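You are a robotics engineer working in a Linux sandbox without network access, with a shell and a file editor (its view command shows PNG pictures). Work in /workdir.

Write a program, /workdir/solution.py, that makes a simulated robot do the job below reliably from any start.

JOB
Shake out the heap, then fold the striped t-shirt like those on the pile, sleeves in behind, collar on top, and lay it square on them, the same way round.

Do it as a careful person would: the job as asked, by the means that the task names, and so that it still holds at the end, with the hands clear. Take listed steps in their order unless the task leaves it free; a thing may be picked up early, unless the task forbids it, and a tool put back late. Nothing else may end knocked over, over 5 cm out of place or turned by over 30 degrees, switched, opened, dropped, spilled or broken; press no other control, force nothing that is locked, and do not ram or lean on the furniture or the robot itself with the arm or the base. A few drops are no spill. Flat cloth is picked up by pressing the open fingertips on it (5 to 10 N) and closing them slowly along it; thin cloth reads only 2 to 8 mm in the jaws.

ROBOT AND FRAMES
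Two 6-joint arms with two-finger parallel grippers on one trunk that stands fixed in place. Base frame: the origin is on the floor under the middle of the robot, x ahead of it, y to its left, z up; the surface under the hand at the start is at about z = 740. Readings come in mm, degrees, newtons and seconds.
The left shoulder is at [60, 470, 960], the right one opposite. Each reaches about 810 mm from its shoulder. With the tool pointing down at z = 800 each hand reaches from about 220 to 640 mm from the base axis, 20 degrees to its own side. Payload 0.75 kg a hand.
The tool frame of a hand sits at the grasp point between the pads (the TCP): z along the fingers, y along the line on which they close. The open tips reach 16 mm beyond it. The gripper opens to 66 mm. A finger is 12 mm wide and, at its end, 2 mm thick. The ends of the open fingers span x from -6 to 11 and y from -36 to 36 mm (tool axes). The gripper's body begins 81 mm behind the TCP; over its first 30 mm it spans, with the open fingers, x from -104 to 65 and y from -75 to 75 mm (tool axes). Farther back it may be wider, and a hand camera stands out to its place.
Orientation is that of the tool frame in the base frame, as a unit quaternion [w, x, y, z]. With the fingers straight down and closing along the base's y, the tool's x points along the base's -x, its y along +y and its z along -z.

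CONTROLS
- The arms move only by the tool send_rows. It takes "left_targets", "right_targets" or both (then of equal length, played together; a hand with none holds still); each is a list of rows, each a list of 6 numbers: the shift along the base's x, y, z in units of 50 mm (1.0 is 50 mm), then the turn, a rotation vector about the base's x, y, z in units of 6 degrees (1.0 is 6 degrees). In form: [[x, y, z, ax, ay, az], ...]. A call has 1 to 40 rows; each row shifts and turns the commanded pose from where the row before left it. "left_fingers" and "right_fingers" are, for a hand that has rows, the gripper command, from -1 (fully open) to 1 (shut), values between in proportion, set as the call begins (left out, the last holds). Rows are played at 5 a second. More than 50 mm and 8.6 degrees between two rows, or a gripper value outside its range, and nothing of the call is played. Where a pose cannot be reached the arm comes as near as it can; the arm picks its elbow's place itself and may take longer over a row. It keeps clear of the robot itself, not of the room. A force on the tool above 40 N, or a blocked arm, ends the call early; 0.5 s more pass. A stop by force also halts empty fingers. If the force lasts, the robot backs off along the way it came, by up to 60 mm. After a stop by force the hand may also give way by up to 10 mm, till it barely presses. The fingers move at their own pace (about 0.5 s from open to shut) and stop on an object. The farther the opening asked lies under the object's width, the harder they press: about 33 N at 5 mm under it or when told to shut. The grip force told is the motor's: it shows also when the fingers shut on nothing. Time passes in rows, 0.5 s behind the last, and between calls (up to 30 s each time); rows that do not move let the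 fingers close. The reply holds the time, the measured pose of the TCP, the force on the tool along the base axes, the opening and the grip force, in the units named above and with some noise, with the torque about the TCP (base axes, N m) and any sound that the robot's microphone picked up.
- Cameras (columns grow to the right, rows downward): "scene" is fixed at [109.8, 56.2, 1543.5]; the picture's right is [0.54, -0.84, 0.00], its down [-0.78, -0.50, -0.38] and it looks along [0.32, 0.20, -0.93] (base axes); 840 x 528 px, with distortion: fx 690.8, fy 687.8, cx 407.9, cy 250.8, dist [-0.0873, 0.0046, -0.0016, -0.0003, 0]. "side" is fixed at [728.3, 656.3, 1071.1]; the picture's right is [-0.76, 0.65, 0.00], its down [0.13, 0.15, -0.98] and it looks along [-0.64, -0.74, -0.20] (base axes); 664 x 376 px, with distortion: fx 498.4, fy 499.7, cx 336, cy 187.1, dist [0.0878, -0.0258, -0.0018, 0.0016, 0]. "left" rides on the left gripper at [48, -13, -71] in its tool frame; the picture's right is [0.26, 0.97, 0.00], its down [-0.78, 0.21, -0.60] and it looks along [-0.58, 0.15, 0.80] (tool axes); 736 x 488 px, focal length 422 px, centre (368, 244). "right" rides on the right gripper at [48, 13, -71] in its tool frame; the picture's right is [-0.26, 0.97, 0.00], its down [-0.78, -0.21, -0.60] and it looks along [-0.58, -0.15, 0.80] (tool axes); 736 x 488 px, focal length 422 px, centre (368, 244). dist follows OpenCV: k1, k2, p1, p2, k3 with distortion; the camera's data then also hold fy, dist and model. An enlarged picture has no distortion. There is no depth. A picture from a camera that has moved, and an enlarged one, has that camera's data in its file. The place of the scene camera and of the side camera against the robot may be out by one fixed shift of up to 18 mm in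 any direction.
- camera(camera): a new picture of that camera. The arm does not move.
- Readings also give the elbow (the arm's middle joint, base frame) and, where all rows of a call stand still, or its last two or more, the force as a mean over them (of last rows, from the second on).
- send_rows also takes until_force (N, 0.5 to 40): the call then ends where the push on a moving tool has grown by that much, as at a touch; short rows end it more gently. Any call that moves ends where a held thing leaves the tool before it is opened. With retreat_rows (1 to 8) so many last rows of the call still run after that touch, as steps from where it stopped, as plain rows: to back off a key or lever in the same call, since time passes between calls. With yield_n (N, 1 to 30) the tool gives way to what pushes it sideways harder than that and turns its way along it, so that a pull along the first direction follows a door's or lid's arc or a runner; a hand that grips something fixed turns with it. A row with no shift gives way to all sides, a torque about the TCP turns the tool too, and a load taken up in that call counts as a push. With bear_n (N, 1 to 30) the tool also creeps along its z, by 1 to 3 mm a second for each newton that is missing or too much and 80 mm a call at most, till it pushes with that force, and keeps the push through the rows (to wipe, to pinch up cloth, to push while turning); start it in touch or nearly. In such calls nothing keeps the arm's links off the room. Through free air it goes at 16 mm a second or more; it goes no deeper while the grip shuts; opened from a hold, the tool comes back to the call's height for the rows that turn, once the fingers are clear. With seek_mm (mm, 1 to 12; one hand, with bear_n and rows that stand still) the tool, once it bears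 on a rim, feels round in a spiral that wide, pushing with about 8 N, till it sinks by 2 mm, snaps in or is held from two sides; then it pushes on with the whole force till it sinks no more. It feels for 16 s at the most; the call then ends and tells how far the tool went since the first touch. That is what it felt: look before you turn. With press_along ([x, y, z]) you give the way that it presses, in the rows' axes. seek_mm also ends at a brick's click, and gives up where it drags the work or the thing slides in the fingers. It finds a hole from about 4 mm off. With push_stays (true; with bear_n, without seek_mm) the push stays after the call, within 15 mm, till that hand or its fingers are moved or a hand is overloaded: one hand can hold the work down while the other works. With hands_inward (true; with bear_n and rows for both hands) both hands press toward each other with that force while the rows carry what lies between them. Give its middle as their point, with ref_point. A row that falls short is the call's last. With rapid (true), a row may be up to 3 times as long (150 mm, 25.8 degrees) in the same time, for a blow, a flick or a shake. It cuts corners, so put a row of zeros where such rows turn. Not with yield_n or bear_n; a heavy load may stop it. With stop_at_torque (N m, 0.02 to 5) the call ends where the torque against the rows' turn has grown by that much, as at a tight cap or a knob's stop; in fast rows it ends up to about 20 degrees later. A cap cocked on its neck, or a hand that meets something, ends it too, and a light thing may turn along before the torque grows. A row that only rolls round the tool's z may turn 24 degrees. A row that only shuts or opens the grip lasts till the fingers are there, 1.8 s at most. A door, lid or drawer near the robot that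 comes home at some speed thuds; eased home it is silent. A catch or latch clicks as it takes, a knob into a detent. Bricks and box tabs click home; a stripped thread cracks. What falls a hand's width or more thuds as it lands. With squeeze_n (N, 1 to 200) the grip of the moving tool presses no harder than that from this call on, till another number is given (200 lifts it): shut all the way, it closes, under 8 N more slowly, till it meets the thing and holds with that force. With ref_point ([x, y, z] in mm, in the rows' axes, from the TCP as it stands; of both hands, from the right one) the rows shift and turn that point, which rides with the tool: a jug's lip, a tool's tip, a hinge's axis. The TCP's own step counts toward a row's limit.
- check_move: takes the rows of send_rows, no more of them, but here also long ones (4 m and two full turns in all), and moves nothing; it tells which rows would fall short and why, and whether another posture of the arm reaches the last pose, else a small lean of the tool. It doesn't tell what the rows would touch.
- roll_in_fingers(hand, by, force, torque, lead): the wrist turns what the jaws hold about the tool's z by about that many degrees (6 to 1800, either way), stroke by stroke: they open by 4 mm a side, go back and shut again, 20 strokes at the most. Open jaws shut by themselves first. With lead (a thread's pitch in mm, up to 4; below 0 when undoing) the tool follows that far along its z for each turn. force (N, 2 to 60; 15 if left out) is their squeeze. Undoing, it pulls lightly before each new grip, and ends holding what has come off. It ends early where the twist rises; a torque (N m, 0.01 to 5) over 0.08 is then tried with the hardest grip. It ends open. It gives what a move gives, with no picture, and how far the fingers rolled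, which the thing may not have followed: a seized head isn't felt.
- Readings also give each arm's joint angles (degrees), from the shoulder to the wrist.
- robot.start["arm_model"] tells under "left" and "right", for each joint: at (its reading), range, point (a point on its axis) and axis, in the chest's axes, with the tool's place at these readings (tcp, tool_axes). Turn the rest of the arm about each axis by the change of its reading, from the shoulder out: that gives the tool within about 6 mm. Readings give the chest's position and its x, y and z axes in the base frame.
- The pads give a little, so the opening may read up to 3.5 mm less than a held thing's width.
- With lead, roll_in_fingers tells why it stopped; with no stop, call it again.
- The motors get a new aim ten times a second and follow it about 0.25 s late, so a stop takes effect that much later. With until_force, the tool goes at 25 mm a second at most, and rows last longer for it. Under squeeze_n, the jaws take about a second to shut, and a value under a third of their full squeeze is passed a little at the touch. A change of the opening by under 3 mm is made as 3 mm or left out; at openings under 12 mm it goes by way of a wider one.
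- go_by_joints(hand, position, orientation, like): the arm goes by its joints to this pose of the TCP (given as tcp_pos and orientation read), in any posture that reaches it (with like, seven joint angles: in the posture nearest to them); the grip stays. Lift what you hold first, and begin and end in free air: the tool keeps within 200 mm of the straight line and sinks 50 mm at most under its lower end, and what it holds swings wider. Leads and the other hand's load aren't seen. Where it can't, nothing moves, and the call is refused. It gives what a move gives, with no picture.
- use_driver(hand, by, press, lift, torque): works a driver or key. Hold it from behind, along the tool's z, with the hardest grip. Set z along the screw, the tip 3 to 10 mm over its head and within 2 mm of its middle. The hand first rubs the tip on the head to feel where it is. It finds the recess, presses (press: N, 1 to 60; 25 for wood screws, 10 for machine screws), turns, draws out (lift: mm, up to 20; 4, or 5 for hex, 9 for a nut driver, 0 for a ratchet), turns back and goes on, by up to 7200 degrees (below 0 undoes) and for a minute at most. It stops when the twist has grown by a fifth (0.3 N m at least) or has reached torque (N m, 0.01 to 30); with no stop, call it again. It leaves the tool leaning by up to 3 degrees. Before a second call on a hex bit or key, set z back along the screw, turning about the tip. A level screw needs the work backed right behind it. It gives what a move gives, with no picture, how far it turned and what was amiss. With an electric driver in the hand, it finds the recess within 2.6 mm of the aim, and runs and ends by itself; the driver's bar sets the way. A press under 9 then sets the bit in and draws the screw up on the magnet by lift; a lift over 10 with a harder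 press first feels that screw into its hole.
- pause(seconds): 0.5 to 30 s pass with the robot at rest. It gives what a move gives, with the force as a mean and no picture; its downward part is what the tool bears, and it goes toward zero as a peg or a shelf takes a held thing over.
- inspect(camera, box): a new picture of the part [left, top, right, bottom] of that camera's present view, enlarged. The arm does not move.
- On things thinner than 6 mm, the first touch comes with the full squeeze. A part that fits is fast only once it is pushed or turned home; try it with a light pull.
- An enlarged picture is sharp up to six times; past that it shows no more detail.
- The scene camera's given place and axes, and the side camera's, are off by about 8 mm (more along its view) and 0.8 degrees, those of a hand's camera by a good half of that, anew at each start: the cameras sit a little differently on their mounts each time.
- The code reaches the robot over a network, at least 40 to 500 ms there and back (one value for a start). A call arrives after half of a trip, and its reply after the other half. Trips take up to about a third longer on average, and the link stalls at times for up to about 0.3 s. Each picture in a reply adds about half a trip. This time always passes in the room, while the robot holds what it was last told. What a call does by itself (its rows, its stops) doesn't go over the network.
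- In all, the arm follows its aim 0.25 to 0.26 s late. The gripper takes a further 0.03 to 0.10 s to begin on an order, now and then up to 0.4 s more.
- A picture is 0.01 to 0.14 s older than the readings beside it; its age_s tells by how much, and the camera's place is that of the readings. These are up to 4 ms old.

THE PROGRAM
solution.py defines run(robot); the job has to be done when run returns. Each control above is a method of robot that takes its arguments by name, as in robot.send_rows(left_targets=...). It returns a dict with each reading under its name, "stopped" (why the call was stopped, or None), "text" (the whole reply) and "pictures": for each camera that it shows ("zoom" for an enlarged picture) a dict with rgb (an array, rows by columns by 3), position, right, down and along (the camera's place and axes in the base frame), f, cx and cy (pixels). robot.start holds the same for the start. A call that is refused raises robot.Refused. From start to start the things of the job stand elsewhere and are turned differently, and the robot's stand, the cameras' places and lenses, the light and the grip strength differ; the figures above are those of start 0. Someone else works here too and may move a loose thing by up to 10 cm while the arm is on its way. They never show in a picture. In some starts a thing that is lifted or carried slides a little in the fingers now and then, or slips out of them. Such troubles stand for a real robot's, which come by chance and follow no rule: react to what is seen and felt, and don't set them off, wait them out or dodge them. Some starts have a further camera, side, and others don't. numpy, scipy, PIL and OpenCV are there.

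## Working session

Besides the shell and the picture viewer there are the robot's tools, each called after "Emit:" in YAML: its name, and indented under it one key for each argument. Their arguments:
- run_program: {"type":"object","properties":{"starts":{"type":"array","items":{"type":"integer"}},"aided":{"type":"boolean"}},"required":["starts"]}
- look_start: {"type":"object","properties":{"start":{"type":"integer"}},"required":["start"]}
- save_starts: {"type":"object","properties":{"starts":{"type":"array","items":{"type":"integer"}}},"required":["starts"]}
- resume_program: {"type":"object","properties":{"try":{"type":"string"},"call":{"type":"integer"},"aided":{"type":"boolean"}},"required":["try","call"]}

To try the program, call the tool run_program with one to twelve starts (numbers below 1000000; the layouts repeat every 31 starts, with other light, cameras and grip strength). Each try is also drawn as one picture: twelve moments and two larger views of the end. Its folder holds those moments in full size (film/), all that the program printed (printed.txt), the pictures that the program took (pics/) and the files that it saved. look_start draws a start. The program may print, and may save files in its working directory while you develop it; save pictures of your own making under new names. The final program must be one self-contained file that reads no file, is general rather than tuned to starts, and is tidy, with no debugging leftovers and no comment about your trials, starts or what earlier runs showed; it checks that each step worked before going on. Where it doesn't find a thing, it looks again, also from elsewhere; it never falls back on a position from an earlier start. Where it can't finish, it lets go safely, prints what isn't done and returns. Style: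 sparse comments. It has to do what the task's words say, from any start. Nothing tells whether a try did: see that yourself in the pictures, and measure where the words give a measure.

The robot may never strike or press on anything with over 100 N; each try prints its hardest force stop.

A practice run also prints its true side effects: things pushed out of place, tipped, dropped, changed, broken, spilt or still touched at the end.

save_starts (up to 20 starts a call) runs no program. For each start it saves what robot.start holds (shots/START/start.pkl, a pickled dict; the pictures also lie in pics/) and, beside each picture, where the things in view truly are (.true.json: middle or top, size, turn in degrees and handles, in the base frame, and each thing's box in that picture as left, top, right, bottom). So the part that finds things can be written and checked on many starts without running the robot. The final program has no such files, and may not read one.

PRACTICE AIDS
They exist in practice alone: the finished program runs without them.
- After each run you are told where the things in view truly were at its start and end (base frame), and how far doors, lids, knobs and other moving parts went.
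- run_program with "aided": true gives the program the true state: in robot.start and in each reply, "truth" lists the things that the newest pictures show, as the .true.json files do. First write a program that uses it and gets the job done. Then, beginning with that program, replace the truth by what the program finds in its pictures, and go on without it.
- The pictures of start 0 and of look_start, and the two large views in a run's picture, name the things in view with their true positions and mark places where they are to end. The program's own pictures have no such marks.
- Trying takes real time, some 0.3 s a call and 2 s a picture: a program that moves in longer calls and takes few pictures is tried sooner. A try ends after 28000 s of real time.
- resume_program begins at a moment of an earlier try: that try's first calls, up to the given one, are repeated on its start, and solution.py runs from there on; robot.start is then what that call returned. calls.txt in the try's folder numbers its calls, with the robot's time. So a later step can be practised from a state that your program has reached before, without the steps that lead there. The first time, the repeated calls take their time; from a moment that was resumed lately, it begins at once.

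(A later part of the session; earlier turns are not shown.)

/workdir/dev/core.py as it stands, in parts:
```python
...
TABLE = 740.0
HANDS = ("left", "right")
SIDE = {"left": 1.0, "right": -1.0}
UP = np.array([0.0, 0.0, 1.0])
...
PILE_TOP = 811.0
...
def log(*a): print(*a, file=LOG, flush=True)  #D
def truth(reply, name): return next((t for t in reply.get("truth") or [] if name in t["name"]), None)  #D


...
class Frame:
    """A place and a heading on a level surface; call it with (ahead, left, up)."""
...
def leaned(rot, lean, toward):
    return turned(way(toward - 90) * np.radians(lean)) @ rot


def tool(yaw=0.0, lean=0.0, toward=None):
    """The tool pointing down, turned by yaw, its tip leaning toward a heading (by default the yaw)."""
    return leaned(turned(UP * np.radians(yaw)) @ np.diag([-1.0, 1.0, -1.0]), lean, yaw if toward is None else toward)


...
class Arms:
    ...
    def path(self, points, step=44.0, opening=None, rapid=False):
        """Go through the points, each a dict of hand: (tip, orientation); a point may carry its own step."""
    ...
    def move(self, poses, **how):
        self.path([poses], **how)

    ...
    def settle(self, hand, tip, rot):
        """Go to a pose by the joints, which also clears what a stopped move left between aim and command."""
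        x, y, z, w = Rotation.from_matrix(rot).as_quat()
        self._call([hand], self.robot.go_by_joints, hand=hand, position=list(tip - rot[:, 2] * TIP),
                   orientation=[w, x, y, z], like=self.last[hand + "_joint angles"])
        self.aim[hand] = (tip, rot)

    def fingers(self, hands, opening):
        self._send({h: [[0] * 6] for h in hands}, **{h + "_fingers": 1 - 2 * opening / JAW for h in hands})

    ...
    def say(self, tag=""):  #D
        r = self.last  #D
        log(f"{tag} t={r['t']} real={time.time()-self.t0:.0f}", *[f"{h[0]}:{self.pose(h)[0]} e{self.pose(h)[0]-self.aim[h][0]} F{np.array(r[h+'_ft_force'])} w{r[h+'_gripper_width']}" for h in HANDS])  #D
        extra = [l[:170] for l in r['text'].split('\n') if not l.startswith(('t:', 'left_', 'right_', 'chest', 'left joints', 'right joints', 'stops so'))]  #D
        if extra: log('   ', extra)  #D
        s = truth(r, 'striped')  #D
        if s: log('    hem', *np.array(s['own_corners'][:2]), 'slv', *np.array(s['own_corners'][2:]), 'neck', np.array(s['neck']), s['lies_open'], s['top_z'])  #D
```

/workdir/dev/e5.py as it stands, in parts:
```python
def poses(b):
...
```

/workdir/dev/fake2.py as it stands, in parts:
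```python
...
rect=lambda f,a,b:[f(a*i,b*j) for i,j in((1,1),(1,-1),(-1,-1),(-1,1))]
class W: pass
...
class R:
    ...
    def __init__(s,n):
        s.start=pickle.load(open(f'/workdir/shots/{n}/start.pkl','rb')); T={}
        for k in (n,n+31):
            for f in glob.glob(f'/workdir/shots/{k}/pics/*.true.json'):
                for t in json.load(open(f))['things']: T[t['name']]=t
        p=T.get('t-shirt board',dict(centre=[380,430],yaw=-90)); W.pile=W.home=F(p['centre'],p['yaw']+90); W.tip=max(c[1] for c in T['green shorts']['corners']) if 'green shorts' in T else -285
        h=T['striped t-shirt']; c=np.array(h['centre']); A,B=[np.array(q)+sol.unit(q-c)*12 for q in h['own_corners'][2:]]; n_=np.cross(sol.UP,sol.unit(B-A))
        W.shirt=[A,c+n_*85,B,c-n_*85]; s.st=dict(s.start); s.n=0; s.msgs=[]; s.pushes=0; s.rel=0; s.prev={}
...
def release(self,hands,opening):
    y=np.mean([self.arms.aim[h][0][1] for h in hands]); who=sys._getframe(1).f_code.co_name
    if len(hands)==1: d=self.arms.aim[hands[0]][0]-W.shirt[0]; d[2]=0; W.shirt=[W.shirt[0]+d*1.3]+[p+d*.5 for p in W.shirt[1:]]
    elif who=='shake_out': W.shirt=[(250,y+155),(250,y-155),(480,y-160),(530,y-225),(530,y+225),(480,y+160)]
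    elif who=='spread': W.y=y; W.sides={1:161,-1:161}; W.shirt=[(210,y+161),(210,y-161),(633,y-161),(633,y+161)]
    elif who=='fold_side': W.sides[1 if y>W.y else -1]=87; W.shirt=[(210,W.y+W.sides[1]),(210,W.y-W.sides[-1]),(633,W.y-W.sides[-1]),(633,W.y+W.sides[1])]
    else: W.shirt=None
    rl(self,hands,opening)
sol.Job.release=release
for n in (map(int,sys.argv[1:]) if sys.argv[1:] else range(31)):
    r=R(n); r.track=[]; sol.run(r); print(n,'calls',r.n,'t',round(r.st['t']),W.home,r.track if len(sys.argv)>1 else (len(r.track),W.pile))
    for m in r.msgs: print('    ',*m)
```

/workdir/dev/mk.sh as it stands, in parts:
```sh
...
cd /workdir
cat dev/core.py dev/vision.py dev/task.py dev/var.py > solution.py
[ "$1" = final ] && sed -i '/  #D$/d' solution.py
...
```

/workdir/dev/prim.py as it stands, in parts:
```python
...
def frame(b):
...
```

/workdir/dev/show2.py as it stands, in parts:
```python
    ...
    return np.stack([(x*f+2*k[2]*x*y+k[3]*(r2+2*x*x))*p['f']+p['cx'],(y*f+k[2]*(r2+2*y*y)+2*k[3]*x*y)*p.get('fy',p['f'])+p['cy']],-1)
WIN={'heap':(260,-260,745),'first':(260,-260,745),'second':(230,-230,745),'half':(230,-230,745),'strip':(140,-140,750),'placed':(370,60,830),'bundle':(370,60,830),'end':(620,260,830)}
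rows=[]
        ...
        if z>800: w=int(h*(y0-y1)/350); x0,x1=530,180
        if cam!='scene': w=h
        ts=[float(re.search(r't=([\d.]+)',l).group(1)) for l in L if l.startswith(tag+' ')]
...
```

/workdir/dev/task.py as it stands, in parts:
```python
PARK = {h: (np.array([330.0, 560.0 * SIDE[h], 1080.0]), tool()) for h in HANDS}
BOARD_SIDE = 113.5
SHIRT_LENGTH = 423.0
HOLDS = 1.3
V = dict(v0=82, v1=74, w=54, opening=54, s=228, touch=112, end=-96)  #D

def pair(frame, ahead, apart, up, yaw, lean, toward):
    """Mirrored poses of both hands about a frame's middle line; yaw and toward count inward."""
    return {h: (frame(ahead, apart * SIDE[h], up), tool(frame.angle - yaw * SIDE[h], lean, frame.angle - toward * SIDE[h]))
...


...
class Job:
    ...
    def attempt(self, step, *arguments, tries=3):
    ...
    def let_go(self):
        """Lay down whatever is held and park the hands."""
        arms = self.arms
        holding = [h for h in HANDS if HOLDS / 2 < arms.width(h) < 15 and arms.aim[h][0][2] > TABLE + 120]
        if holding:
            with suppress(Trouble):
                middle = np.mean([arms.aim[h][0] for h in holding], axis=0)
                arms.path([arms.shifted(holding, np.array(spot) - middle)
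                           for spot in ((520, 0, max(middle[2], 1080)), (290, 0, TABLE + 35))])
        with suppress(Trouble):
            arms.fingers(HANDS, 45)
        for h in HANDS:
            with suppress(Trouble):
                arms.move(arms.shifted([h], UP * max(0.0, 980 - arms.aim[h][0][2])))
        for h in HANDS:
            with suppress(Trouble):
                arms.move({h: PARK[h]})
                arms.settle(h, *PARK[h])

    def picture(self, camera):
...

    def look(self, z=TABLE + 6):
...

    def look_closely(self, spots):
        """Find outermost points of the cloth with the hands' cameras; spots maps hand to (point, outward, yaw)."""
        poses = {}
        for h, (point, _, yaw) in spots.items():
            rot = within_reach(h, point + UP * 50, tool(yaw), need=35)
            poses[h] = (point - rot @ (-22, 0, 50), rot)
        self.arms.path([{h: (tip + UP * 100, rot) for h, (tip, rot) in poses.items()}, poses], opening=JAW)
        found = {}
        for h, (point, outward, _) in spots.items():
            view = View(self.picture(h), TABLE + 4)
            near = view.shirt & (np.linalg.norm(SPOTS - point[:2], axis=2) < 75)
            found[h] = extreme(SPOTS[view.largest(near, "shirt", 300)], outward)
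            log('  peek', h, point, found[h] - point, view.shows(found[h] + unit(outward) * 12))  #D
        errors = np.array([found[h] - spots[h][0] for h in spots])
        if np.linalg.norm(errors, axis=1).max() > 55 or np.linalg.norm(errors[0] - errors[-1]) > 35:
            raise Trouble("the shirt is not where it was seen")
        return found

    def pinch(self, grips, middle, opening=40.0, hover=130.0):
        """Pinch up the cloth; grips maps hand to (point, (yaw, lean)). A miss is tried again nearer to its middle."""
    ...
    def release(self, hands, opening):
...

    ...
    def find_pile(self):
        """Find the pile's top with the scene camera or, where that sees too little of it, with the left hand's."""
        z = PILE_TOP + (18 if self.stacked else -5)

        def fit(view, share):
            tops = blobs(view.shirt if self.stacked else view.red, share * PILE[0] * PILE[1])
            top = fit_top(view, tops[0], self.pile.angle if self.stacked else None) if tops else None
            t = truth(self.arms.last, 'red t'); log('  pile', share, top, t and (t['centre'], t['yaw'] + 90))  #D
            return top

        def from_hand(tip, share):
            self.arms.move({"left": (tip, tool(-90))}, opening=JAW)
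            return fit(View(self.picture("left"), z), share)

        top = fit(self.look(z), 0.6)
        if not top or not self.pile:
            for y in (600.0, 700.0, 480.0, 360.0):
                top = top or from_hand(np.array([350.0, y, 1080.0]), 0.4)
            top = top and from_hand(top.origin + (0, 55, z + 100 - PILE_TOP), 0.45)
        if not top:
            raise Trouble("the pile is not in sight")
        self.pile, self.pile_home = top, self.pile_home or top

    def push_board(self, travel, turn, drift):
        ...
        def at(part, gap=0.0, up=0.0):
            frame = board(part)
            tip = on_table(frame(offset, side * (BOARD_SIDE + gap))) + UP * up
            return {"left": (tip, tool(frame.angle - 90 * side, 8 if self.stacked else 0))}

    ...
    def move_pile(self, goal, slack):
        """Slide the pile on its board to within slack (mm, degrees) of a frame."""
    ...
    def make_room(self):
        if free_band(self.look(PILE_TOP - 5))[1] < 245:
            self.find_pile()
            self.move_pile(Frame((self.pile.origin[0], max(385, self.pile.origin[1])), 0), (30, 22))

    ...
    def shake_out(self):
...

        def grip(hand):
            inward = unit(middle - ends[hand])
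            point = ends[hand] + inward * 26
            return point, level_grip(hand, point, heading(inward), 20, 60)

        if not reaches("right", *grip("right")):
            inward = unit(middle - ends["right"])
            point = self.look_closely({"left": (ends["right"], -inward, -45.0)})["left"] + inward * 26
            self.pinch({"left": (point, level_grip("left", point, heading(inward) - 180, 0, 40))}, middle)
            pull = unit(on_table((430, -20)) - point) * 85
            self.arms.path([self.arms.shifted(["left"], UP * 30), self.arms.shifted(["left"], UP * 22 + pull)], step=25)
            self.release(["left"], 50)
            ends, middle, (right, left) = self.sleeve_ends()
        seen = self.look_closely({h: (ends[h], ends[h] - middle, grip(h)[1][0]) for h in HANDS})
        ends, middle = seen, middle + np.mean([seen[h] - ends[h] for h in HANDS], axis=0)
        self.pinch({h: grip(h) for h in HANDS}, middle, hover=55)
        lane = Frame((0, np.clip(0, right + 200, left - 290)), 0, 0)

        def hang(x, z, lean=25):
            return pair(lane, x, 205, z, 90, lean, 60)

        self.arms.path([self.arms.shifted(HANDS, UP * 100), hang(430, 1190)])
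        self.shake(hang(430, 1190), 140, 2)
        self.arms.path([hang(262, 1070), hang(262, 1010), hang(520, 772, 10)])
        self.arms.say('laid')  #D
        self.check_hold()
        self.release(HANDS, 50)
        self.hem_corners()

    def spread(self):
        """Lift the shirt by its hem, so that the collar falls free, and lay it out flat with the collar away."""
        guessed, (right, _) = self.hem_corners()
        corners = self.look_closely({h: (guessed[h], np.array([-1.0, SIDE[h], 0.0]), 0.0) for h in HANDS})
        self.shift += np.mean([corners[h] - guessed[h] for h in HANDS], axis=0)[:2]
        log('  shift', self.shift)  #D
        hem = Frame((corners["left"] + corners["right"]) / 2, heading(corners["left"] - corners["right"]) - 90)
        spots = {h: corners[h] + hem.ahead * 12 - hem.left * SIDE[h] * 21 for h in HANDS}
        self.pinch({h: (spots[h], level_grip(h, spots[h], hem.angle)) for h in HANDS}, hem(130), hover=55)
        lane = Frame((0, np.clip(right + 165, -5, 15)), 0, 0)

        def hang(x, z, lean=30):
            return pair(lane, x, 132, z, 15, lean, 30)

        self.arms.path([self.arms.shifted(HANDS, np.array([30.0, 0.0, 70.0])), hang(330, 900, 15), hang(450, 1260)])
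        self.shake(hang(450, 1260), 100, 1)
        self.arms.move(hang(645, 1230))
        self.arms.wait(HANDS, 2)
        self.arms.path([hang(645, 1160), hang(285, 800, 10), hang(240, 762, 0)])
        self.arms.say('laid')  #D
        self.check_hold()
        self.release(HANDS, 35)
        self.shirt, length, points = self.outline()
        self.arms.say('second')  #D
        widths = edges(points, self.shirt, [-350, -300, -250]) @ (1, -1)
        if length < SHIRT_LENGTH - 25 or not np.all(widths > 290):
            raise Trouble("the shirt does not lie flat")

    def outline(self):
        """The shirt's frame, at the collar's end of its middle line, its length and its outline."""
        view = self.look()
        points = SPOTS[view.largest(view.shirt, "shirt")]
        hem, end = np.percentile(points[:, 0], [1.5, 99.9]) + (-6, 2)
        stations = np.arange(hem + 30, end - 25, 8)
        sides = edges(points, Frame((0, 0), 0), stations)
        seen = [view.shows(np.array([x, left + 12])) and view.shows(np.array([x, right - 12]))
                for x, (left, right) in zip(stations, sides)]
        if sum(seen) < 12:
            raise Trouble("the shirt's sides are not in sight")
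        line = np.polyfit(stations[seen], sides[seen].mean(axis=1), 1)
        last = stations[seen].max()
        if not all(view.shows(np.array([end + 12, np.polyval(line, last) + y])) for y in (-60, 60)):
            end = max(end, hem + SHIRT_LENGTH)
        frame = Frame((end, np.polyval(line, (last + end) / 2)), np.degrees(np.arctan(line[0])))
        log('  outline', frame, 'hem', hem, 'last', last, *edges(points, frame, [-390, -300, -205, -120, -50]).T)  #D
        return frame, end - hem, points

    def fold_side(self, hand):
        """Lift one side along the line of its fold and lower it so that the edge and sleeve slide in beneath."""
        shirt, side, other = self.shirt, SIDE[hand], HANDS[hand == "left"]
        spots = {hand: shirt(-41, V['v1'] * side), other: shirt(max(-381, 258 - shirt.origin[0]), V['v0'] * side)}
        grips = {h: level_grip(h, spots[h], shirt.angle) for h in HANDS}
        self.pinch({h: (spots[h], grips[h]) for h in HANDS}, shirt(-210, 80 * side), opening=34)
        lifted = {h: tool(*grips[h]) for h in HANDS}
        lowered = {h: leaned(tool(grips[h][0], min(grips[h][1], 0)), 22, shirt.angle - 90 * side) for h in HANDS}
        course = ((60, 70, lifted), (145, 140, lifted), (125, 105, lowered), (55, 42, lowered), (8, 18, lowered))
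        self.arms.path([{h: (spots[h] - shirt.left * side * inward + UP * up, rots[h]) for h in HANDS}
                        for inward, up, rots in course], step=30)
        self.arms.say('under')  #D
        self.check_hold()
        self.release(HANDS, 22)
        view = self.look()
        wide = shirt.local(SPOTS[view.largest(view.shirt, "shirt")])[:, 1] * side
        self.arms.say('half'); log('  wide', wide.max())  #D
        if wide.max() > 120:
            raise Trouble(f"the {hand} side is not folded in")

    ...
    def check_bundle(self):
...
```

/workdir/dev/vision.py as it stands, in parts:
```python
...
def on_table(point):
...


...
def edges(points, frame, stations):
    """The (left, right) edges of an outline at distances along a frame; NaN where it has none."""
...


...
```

View /workdir/view/m.jpg

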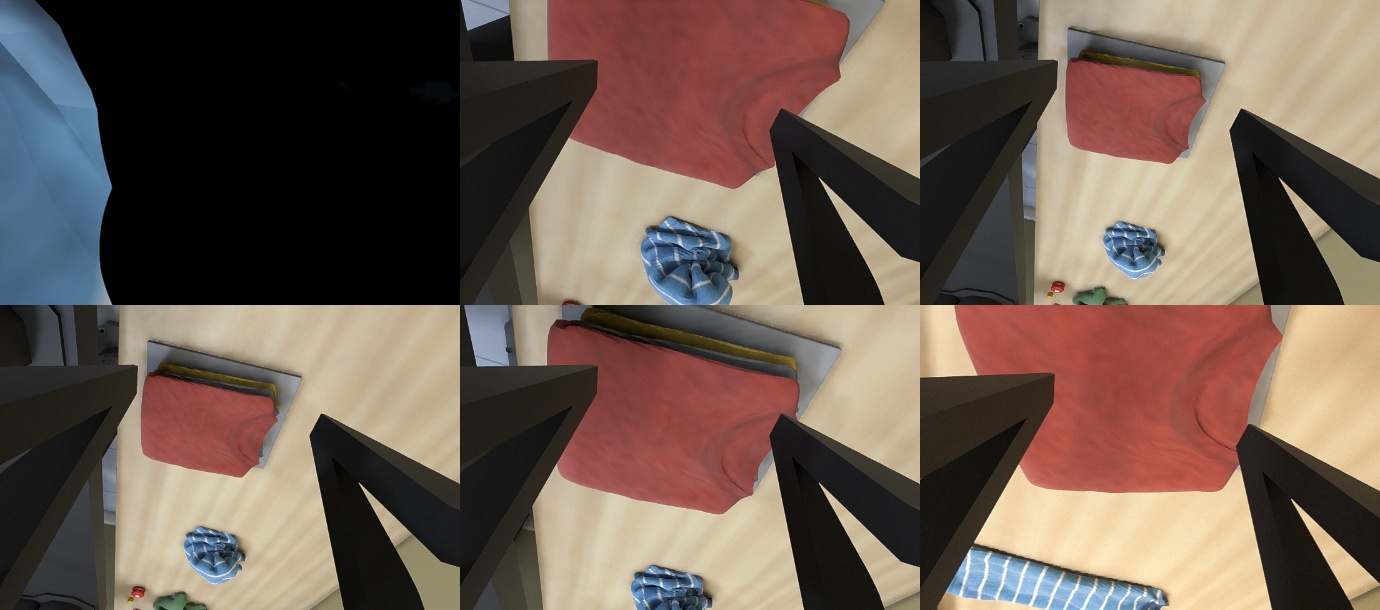

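```bash
cd /workdir
python3 - <<'E'
s=open('dev/task.py').read()
s=s.replace('''            with suppress(Trouble):
                arms.move({h: PARK[h]})
                arms.settle(h, *PARK[h])
''','''            with suppress(Trouble):
                arms.move({h: PARK[h]})
            with suppress(Trouble):
                arms.settle(h, *PARK[h])
''')
s=s.replace('''            point = self.look_closely({"left": (ends["right"], -inward, -45.0)})["left"] + inward * 26
''','''            point = ends["right"] + inward * 30
''')
s=s.replace('''            poses[h] = (point - rot @ (-22, 0, 50), rot)
''','''            poses[h] = (np.maximum(point - rot @ (-22, 0, 50), (222, -np.inf, 0)), rot)
''')
s=s.replace("hang(262, 1070), hang(262, 1010), hang(520, 772, 10)","hang(272, 1070), hang(272, 1010), hang(535, 772, 10)")
s=s.replace('''        spots = {h: corners[h] + hem.ahead * 12 - hem.left * SIDE[h] * 21 for h in HANDS}
''','''        spots = {h: corners[h] + hem.ahead * max(12, 240 - corners[h][0]) - hem.left * SIDE[h] * 21 for h in HANDS}
''')
s=s.replace("hang(285, 800, 10), hang(240, 762, 0)","hang(280, 800, 10), hang(234, 762, 0)")
s=s.replace("edges(points, self.shirt, [-350, -300, -250]) @ (1, -1)\n        if length < SHIRT_LENGTH - 25 or not np.all(widths > 290):","edges(points, self.shirt, [-350, -300, -250, -200]) @ (1, -1)\n        if length < SHIRT_LENGTH - 25 or np.sum(widths > 295) < 2:")
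s=s.replace('''        spots = {hand: shirt(-41, V['v1'] * side), other: shirt(max(-381, 258 - shirt.origin[0]), V['v0'] * side)}''','''        spots = {hand: shirt(min(-41, 602 - shirt.origin[0]), V['v1'] * side),
                 other: shirt(max(-381, 258 - shirt.origin[0]), V['v0'] * side)}''')
s=s.replace('''        self.arms.path([{h: (spots[h] - shirt.left * side * inward + UP * up, rots[h]) for h in HANDS}
''','''        self.arms.path([{h: (np.minimum(spots[h] - shirt.left * side * inward + UP * up, (610 - up / 5, np.inf, np.inf)), rots[h]) for h in HANDS}
''')
s=s.replace('''        top = fit(self.look(z), 0.6)
        if not top or not self.pile:
            for y in (600.0, 700.0, 480.0, 360.0):
                top = top or from_hand(np.array([350.0, y, 1080.0]), 0.4)
            top = top and from_hand(top.origin + (0, 55, z + 100 - PILE_TOP), 0.45)
''','''        top = fit(self.look(z), 0.35)
        for y in (600.0, 700.0, 480.0, 360.0):
            top = top or from_hand(np.array([350.0, y, 1080.0]), 0.4)
''')
s=s.replace("tip = on_table(frame(offset, side * (BOARD_SIDE + gap))) + UP * up","tip = on_table(frame(offset, side * (BOARD_SIDE + gap))) + UP * (up - 3)")
s=s.replace("def outline(self):","def outline(self, length=SHIRT_LENGTH):").replace("end = max(end, hem + SHIRT_LENGTH)","end = max(end, hem + length)")
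s=s.replace("V = dict(v0=82, v1=74,","V = dict(v0=86, v1=84,")
s=s.replace("self.move_pile(Frame((self.pile.origin[0], max(385, self.pile.origin[1])), 0), (30, 22))","self.move_pile(Frame((self.pile.origin[0], max(385, self.pile.origin[1])), 0), (45, 25))")
open('dev/task.py','w').write(s)
E
cat > dev/e10.py <<'E'


def side_pose(frame, hand, ahead, half, up, lean, opening, yaw=0.0):
    """Pose whose lower fingertip is at (ahead, half, up)."""
    k = SIDE[hand]
    rot = leaned(tool(frame.angle - yaw * k), lean, frame.angle - (90 + yaw) * k) if yaw else leaned(tool(frame.angle), lean, frame.angle - 90 * k)
    return frame(ahead, half * k, up) - rot[:, 1] * k * (opening / 2 + 1), rot


def side_grasp(job, frame, halves, lean, g, depth):
    a = job.arms
    at = lambda out, up, o: {h: side_pose(frame, h, 0, halves[h] + out, up, lean, o) for h in HANDS}
    a.path([at(30, 130, g), at(22, 14, g), dict(at(22, -4, g), step=10), dict(at(-depth, -4, g), step=12)], opening=g); a.say('in')
    for o in ([g - 14, g - 28] if lean > 25 else []):
        a.move(at(-depth - (g - o) * 0.25, -4, o), opening=o)
    a.fingers(HANDS, 0); a.say('grasped')


def snap(job, tag):
    view = job.look(TABLE + 12 if 'pile' not in tag else PILE_TOP + 15); job.arms.say(tag)
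    try: job.picture('side')
    except job.robot.Refused: pass


def carry(job, target, lean, g, depth, release_lean):
    a = job.arms
    F, length, points = job.outline(225)
    l, r = edges(points, F, [-70, -60, -50]).mean(axis=0)
    F = Frame(F(-60, (l + r) / 2), F.angle); half = (l - r) / 2; log('  packet', F, 'len', length, 'half', half)
    side_grasp(job, F, {h: half for h in HANDS}, lean, g, depth)
    at = lambda frame, s, w, up, ln: {h: side_pose(frame, h, s, w, up, ln, 10) for h in HANDS}
    w = min(half, 92) - 17
    a.path([at(F, 0, w - 4, 35, lean), at(F, -40, w, 130, 55), at(F, -70, w, 290 if target.origin[2] > 800 else 215, 60)], step=30)
    a.move(at(target, -92, w, 205, 60), step=30); a.say('over')
    try: job.picture('side')
    except job.robot.Refused: pass
    a.path([at(target, -92, w, 165, 60), at(target, -10, w, 95, 60), at(target, 55, w + 2, 32, release_lean), at(target, 52, w + 2, 16, release_lean)], step=25); a.say('placed')
    a.fingers(HANDS, 34)
    a.path([dict(at(target, 52, w + 45, 22, release_lean), step=15), at(target, 52, w + 70, 130, release_lean)])


def peel(job, h, far, end, kind):
    a = job.arms
    shirt, length, points = job.outline(); a.say('strip')
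    l, r = edges(points, shirt, [-240, -222, -204]).mean(axis=0)
    F = Frame(shirt(-222, (l + r) / 2), shirt.angle); x0 = F.origin[0]
    if kind == 'top':
        job.pinch({"left": (F(0, 54), (F.angle + 90, -5)), "right": (F(0, -54), (F.angle - 90, -28))}, F(), opening=44)
        at = lambda x, up, lean=28: pair(F, x - x0, 56, up, -80, lean, 80)
    else:
        half = (l - r) / 2
        side_grasp(job, F, {k: half for k in HANDS}, 50, 50, 18)
        at = lambda x, up, lean=0: {k: side_pose(F, k, x - x0, half - 19, up, 55, 10) for k in HANDS}
    a.path([at(x0 + 45, h * 0.7, 14), at(far, h)], step=30); a.say('far')
    try: job.picture('side')
    except job.robot.Refused: pass
    a.path([at(far - 150, h), at(end + 70, h * 0.8), at(end, 20)], step=30); a.say('peeled')
    if kind == 'top': job.release(HANDS, 26)
    else:
        a.fingers(HANDS, 30)
        a.path([{k: side_pose(F, k, end - x0, half + out, up, 55, 10) for k in HANDS} for out, up in ((30, 22), (50, 130))], step=20)


def run(robot):
    job = Job(robot)
    t = truth(robot.start, 'striped'); lay = int(np.linalg.norm(HEAPS - t['centre'][:2], axis=1).argmin()) if t else 0
    cross, g1, g2 = BY.get(lay, BY[2]); log('variant', cross, g1, g2)
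    try:
        job.attempt(job.shake_out); job.attempt(job.spread)
        for hand in HANDS: job.attempt(job.fold_side, hand)
        peel(job, *cross); snap(job, 'crossed')
        carry(job, Frame((400, 0), 0), *g1, 50); snap(job, 'moved')
        job.find_pile(); job.move_pile(Frame((min(job.pile.origin[0], 345), 312), -8), (14, 11))
        carry(job, job.pile, *g2, 65); job.stacked = True; snap(job, 'pile'); job.check_bundle()
    except Exception:
        import traceback; log(traceback.format_exc()); print('EXC', traceback.format_exc().split('\n')[-2])
A, B, C = (20, 50, 4), (35, 56, 12), (48, 62, 20)
BY = {2: ((85, 640, 275, 'top'), A, B), 5: ((85, 640, 275, 'top'), B, C), 6: ((85, 640, 275, 'top'), C, A),
      8: ((110, 630, 275, 'top'), A, C), 9: ((110, 630, 275, 'top'), B, A), 10: ((110, 630, 275, 'top'), C, B),
      13: ((145, 610, 295, 'top'), B, B), 17: ((145, 610, 295, 'top'), C, C), 20: ((85, 640, 295, 'side'), B, C),
      21: ((85, 640, 295, 'side'), C, B), 22: ((120, 630, 295, 'side'), A, A), 28: ((120, 630, 295, 'side'), C, C)}
HEAPS = np.array([[434, 156], [457, -31], [472, 54], [446, -142], [432, 158], [445, -12], [483, -6], [498, -81], [454, 79], [412, 65], [376, 78], [429, 143], [440, -25], [441, 90], [441, 166], [468, 139], [444, 115], [416, -12], [482, 136], [460, 116], [371, 9], [421, -4], [437, 51], [480, 105], [503, -156], [442, -118], [454, 227], [453, 12], [456, -15], [475, -154], [431, 184]])
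E
cat dev/core.py dev/vision.py dev/task.py dev/e10.py > solution.py
python3 - <<'E'
s=open('/workdir/dev/fake2.py').read()
s=s.replace("sol.Job.release=release","""sol.Job.release=release
def wrapf(name,after):
    f=getattr(sol,name)
    def g(job,*a): f(job,*a); after(*a)
    setattr(sol,name,g)
def setp(x,y): W.shirt=rect(F((x,y),0),112,90)
if hasattr(sol,'peel'):
    wrapf('peel',lambda h,far,end,kind:setp(end+100,W.y)); wrapf('carry',lambda t,*a:setp(*t.origin[:2]))""")
s=s.replace("        h=T['striped t-shirt'];","        s.start['truth']=list(T.values()); h=T['striped t-shirt'];")
s=s.replace("    else: W.shirt=None\n","    elif who=='stack': W.shirt=None\n")
open('/workdir/dev/fake2.py','w').write(s)
E
python3 dev/fake2.py 2 5 6 13 17 20 22 28 2>&1 | cut -c1-260
```

```text
2 calls 74 t 165 (315,447 @6.0) [(311,360 @7.0), (312,316 @-5.1)]
     70 ['_send', 'carry', 'g'] {'j5': (-60, 'r', 355, 238, 832, 'lean', 81), 'margin': (7, 'r', 355, 238, 832, 'lean', 81)}
     71 ['_send', 'fingers', 'carry', 'g'] {'margin': (7, 'r', 355, 238, 832, 'lean', 81), 'j5': (-60, 'r', 355, 238, 832, 'lean', 81)}
     72 ['_send', 'carry', 'g'] {'j5': (-35, 'r', 353, 224, 834, 'lean', 75)}
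5 calls 71 t 155 (375,437 @-5.0) [(348,309 @-5.6)]
     61 ['_send', 'side_grasp', 'carry', 'g'] {'pile': (-22, 'l', 453, 91, 759, 'lean', 48)}
     65 ['_send', 'carry', 'g'] {'pile': (-2, 'l', 453, 65, 779, 'lean', 48)}
     67 ['_send', 'carry', 'g'] {'j5': (-60, 'r', 395, 229, 848, 'lean', 82), 'margin': (3, 'r', 392, 230, 832, 'lean', 81)}
     68 ['_send', 'fingers', 'carry', 'g'] {'margin': (3, 'r', 392, 230, 832, 'lean', 81), 'j5': (-60, 'r', 392, 230, 832, 'lean', 81)}
     69 ['_send', 'carry', 'g'] {'j5': (-60, 'r', 391, 219, 833, 'lean', 81)}
6 calls 79 t 180 (391,466 @17.0) [(401,384 @-8.4), (396,411 @-6.6), (347,308 @-7.1)]
     75 ['_send', 'carry', 'g'] {'j5': (-60, 'r', 392, 228, 848, 'lean', 82), 'margin': (5, 'r', 389, 228, 832, 'lean', 81)}
     76 ['_send', 'fingers', 'carry', 'g'] {'margin': (5, 'r', 389, 228, 832, 'lean', 81), 'j5': (-60, 'r', 389, 228, 832, 'lean', 81)}
     77 ['_send', 'carry', 'g'] {'j5': (-33, 'r', 387, 214, 834, 'lean', 75)}
13 calls 76 t 167 (361,419 @11.0) [(364,353 @-10.4), (345,310 @-6.3)]
     66 ['_send', 'side_grasp', 'carry', 'g'] {'pile': (-2, 'l', 453, 89, 752, 'lean', 35)}
     72 ['_send', 'carry', 'g'] {'j5': (-60, 'r', 391, 231, 848, 'lean', 82), 'margin': (3, 'r', 388, 231, 832, 'lean', 81)}
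     73 ['_send', 'fingers', 'carry', 'g'] {'margin': (3, 'r', 388, 231, 832, 'lean', 81), 'j5': (-60, 'r', 388, 231, 832, 'lean', 81)}
     74 ['_send', 'carry', 'g'] {'j5': (-31, 'r', 386, 217, 834, 'lean', 75)}
17 calls 76 t 167 (380,430 @0.0) [(345,335 @0.9), (343,307 @-8.0)]
     66 ['_send', 'side_grasp', 'carry', 'g'] {'pile': (-15, 'l', 454, 91, 759, 'lean', 48)}
     67 ['_send', 'side_grasp', 'carry'] {'pile': (2, 'l', 454, 50, 754, 'lean', 48)}
     68 ['_send', 'side_grasp', 'carry'] {'pile': (1, 'l', 454, 51, 749, 'lean', 48)}
     69 ['_send', 'fingers', 'side_grasp', 'carry', 'g'] {'pile': (1, 'l', 454, 51, 749, 'lean', 48)}
     70 ['_send', 'carry', 'g'] {'pile': (-6, 'l', 454, 58, 764, 'lean', 48)}
     72 ['_send', 'carry', 'g'] {'j5': (-60, 'r', 383, 226, 832, 'lean', 81), 'margin': (7, 'r', 383, 226, 832, 'lean', 81)}
     73 ['_send', 'fingers', 'carry', 'g'] {'margin': (7, 'r', 383, 226, 832, 'lean', 81), 'j5': (-60, 'r', 383, 226, 832, 'lean', 81)}
     74 ['_send', 'carry', 'g'] {'j5': (-36, 'r', 381, 212, 834, 'lean', 75)}
20 calls 73 t 159 (399,424 @-9.0) [(347,314 @-7.2)]
     37 ['_send', 'side_grasp', 'peel'] {'low': (755, 'l', 411, 49, 750, 'lean', 50)}
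     38 ['_send', 'side_grasp', 'peel'] {'low': (750, 'l', 411, 50, 745, 'lean', 50)}
     39 ['_send', 'fingers', 'side_grasp', 'peel', 'g'] {'low': (750, 'l', 411, 50, 745, 'lean', 50)}
     63 ['_send', 'side_grasp', 'carry', 'g'] {'pile': (-19, 'l', 453, 91, 759, 'lean', 48)}
     67 ['_send', 'carry', 'g'] {'pile': (-2, 'l', 453, 65, 779, 'lean', 48)}
     69 ['_send', 'carry', 'g'] {'j5': (-60, 'r', 392, 234, 848, 'lean', 82), 'margin': (2, 'r', 389, 234, 832, 'lean', 81)}
     70 ['_send', 'fingers', 'carry', 'g'] {'margin': (2, 'r', 389, 234, 832, 'lean', 81), 'j5': (-60, 'r', 389, 234, 832, 'lean', 81)}
     71 ['_send', 'carry', 'g'] {'j5': (-60, 'r', 387, 220, 834, 'lean', 81)}
22 calls 69 t 154 (337,427 @26.0) [(340,310 @-8.8)]
     37 ['_send', 'side_grasp', 'peel'] {'low': (755, 'l', 411, 49, 750, 'lean', 50)}
     38 ['_send', 'side_grasp', 'peel'] {'low': (750, 'l', 411, 50, 745, 'lean', 50)}
     39 ['_send', 'fingers', 'side_grasp', 'peel', 'g'] {'low': (750, 'l', 411, 50, 745, 'lean', 50)}
     65 ['_send', 'carry', 'g'] {'j5': (-60, 'r', 380, 229, 832, 'lean', 81), 'margin': (6, 'r', 380, 229, 832, 'lean', 81)}
     66 ['_send', 'fingers', 'carry', 'g'] {'margin': (6, 'r', 380, 229, 832, 'lean', 81), 'j5': (-60, 'r', 380, 229, 832, 'lean', 81)}
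     67 ['_send', 'carry', 'g'] {'j5': (-37, 'r', 377, 215, 834, 'lean', 75)}
28 calls 73 t 158 (336,419 @29.0) [(340,310 @-8.2)]
     37 ['_send', 'side_grasp', 'peel'] {'low': (755, 'l', 411, 49, 750, 'lean', 50)}
     38 ['_send', 'side_grasp', 'peel'] {'low': (750, 'l', 411, 50, 745, 'lean', 50)}
     39 ['_send', 'fingers', 'side_grasp', 'peel', 'g'] {'low': (750, 'l', 411, 50, 745, 'lean', 50)}
     63 ['_send', 'side_grasp', 'carry', 'g'] {'pile': (-12, 'l', 453, 91, 768, 'lean', 48)}
     65 ['_send', 'side_grasp', 'carry'] {'pile': (4, 'l', 453, 51, 749, 'lean', 48)}
     66 ['_send', 'fingers', 'side_grasp', 'carry', 'g'] {'pile': (4, 'l', 453, 51, 749, 'lean', 48)}
     67 ['_send', 'carry', 'g'] {'pile': (-3, 'l', 453, 58, 764, 'lean', 48)}
     69 ['_send', 'carry', 'g'] {'j5': (-60, 'r', 381, 228, 832, 'lean', 81), 'margin': (6, 'r', 381, 228, 832, 'lean', 81)}
     70 ['_send', 'fingers', 'carry', 'g'] {'margin': (6, 'r', 381, 228, 832, 'lean', 81), 'j5': (-60, 'r', 381, 228, 832, 'lean', 81)}
     71 ['_send', 'carry', 'g'] {'j5': (-36, 'r', 379, 214, 834, 'lean', 75)}
```

```bash
cd /workdir && python3 - <<'E'
s=open('dev/e10.py').read()
s=s.replace('''        job.find_pile(); job.move_pile(Frame((min(job.pile.origin[0], 345), 312), -8), (14, 11))
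        carry(job, job.pile, *g2, 65); job.stacked = True; snap(job, 'pile'); job.check_bundle()
''','''        carry(job, Frame((420, 0), 0), *g2, 50); snap(job, 'again')
''')
s=s.replace("side_grasp(job, F, {k: half for k in HANDS}, 50, 50, 18)","side_grasp(job, F, {k: half for k in HANDS}, 45, 50, 14)")
open('dev/e10.py','w').write(s)
s=open('dev/show2.py').read()
s=s.replace("'strip':(140,-140,750),","'strip':(140,-140,750),'crossed':(150,-150,755),'moved':(150,-150,755),'again':(150,-150,755),'far':(150,-150,755),'over':(150,-150,755),")
s=s.replace("        if cam!='scene': w=h","        if z==755: w=int(h*300/370); x0,x1=580,210\n        if cam!='scene': w=h")
open('dev/show2.py','w').write(s)
E
cat dev/core.py dev/vision.py dev/task.py dev/e10.py > solution.py; python3 dev/fake2.py 2 6 13 20 2>&1 | cut -c1-260
```

```text
2 calls 62 t 134 (315,447 @6.0) []
6 calls 62 t 134 (391,466 @17.0) []
13 calls 64 t 136 (361,419 @11.0) []
20 calls 66 t 139 (399,424 @-9.0) []
```

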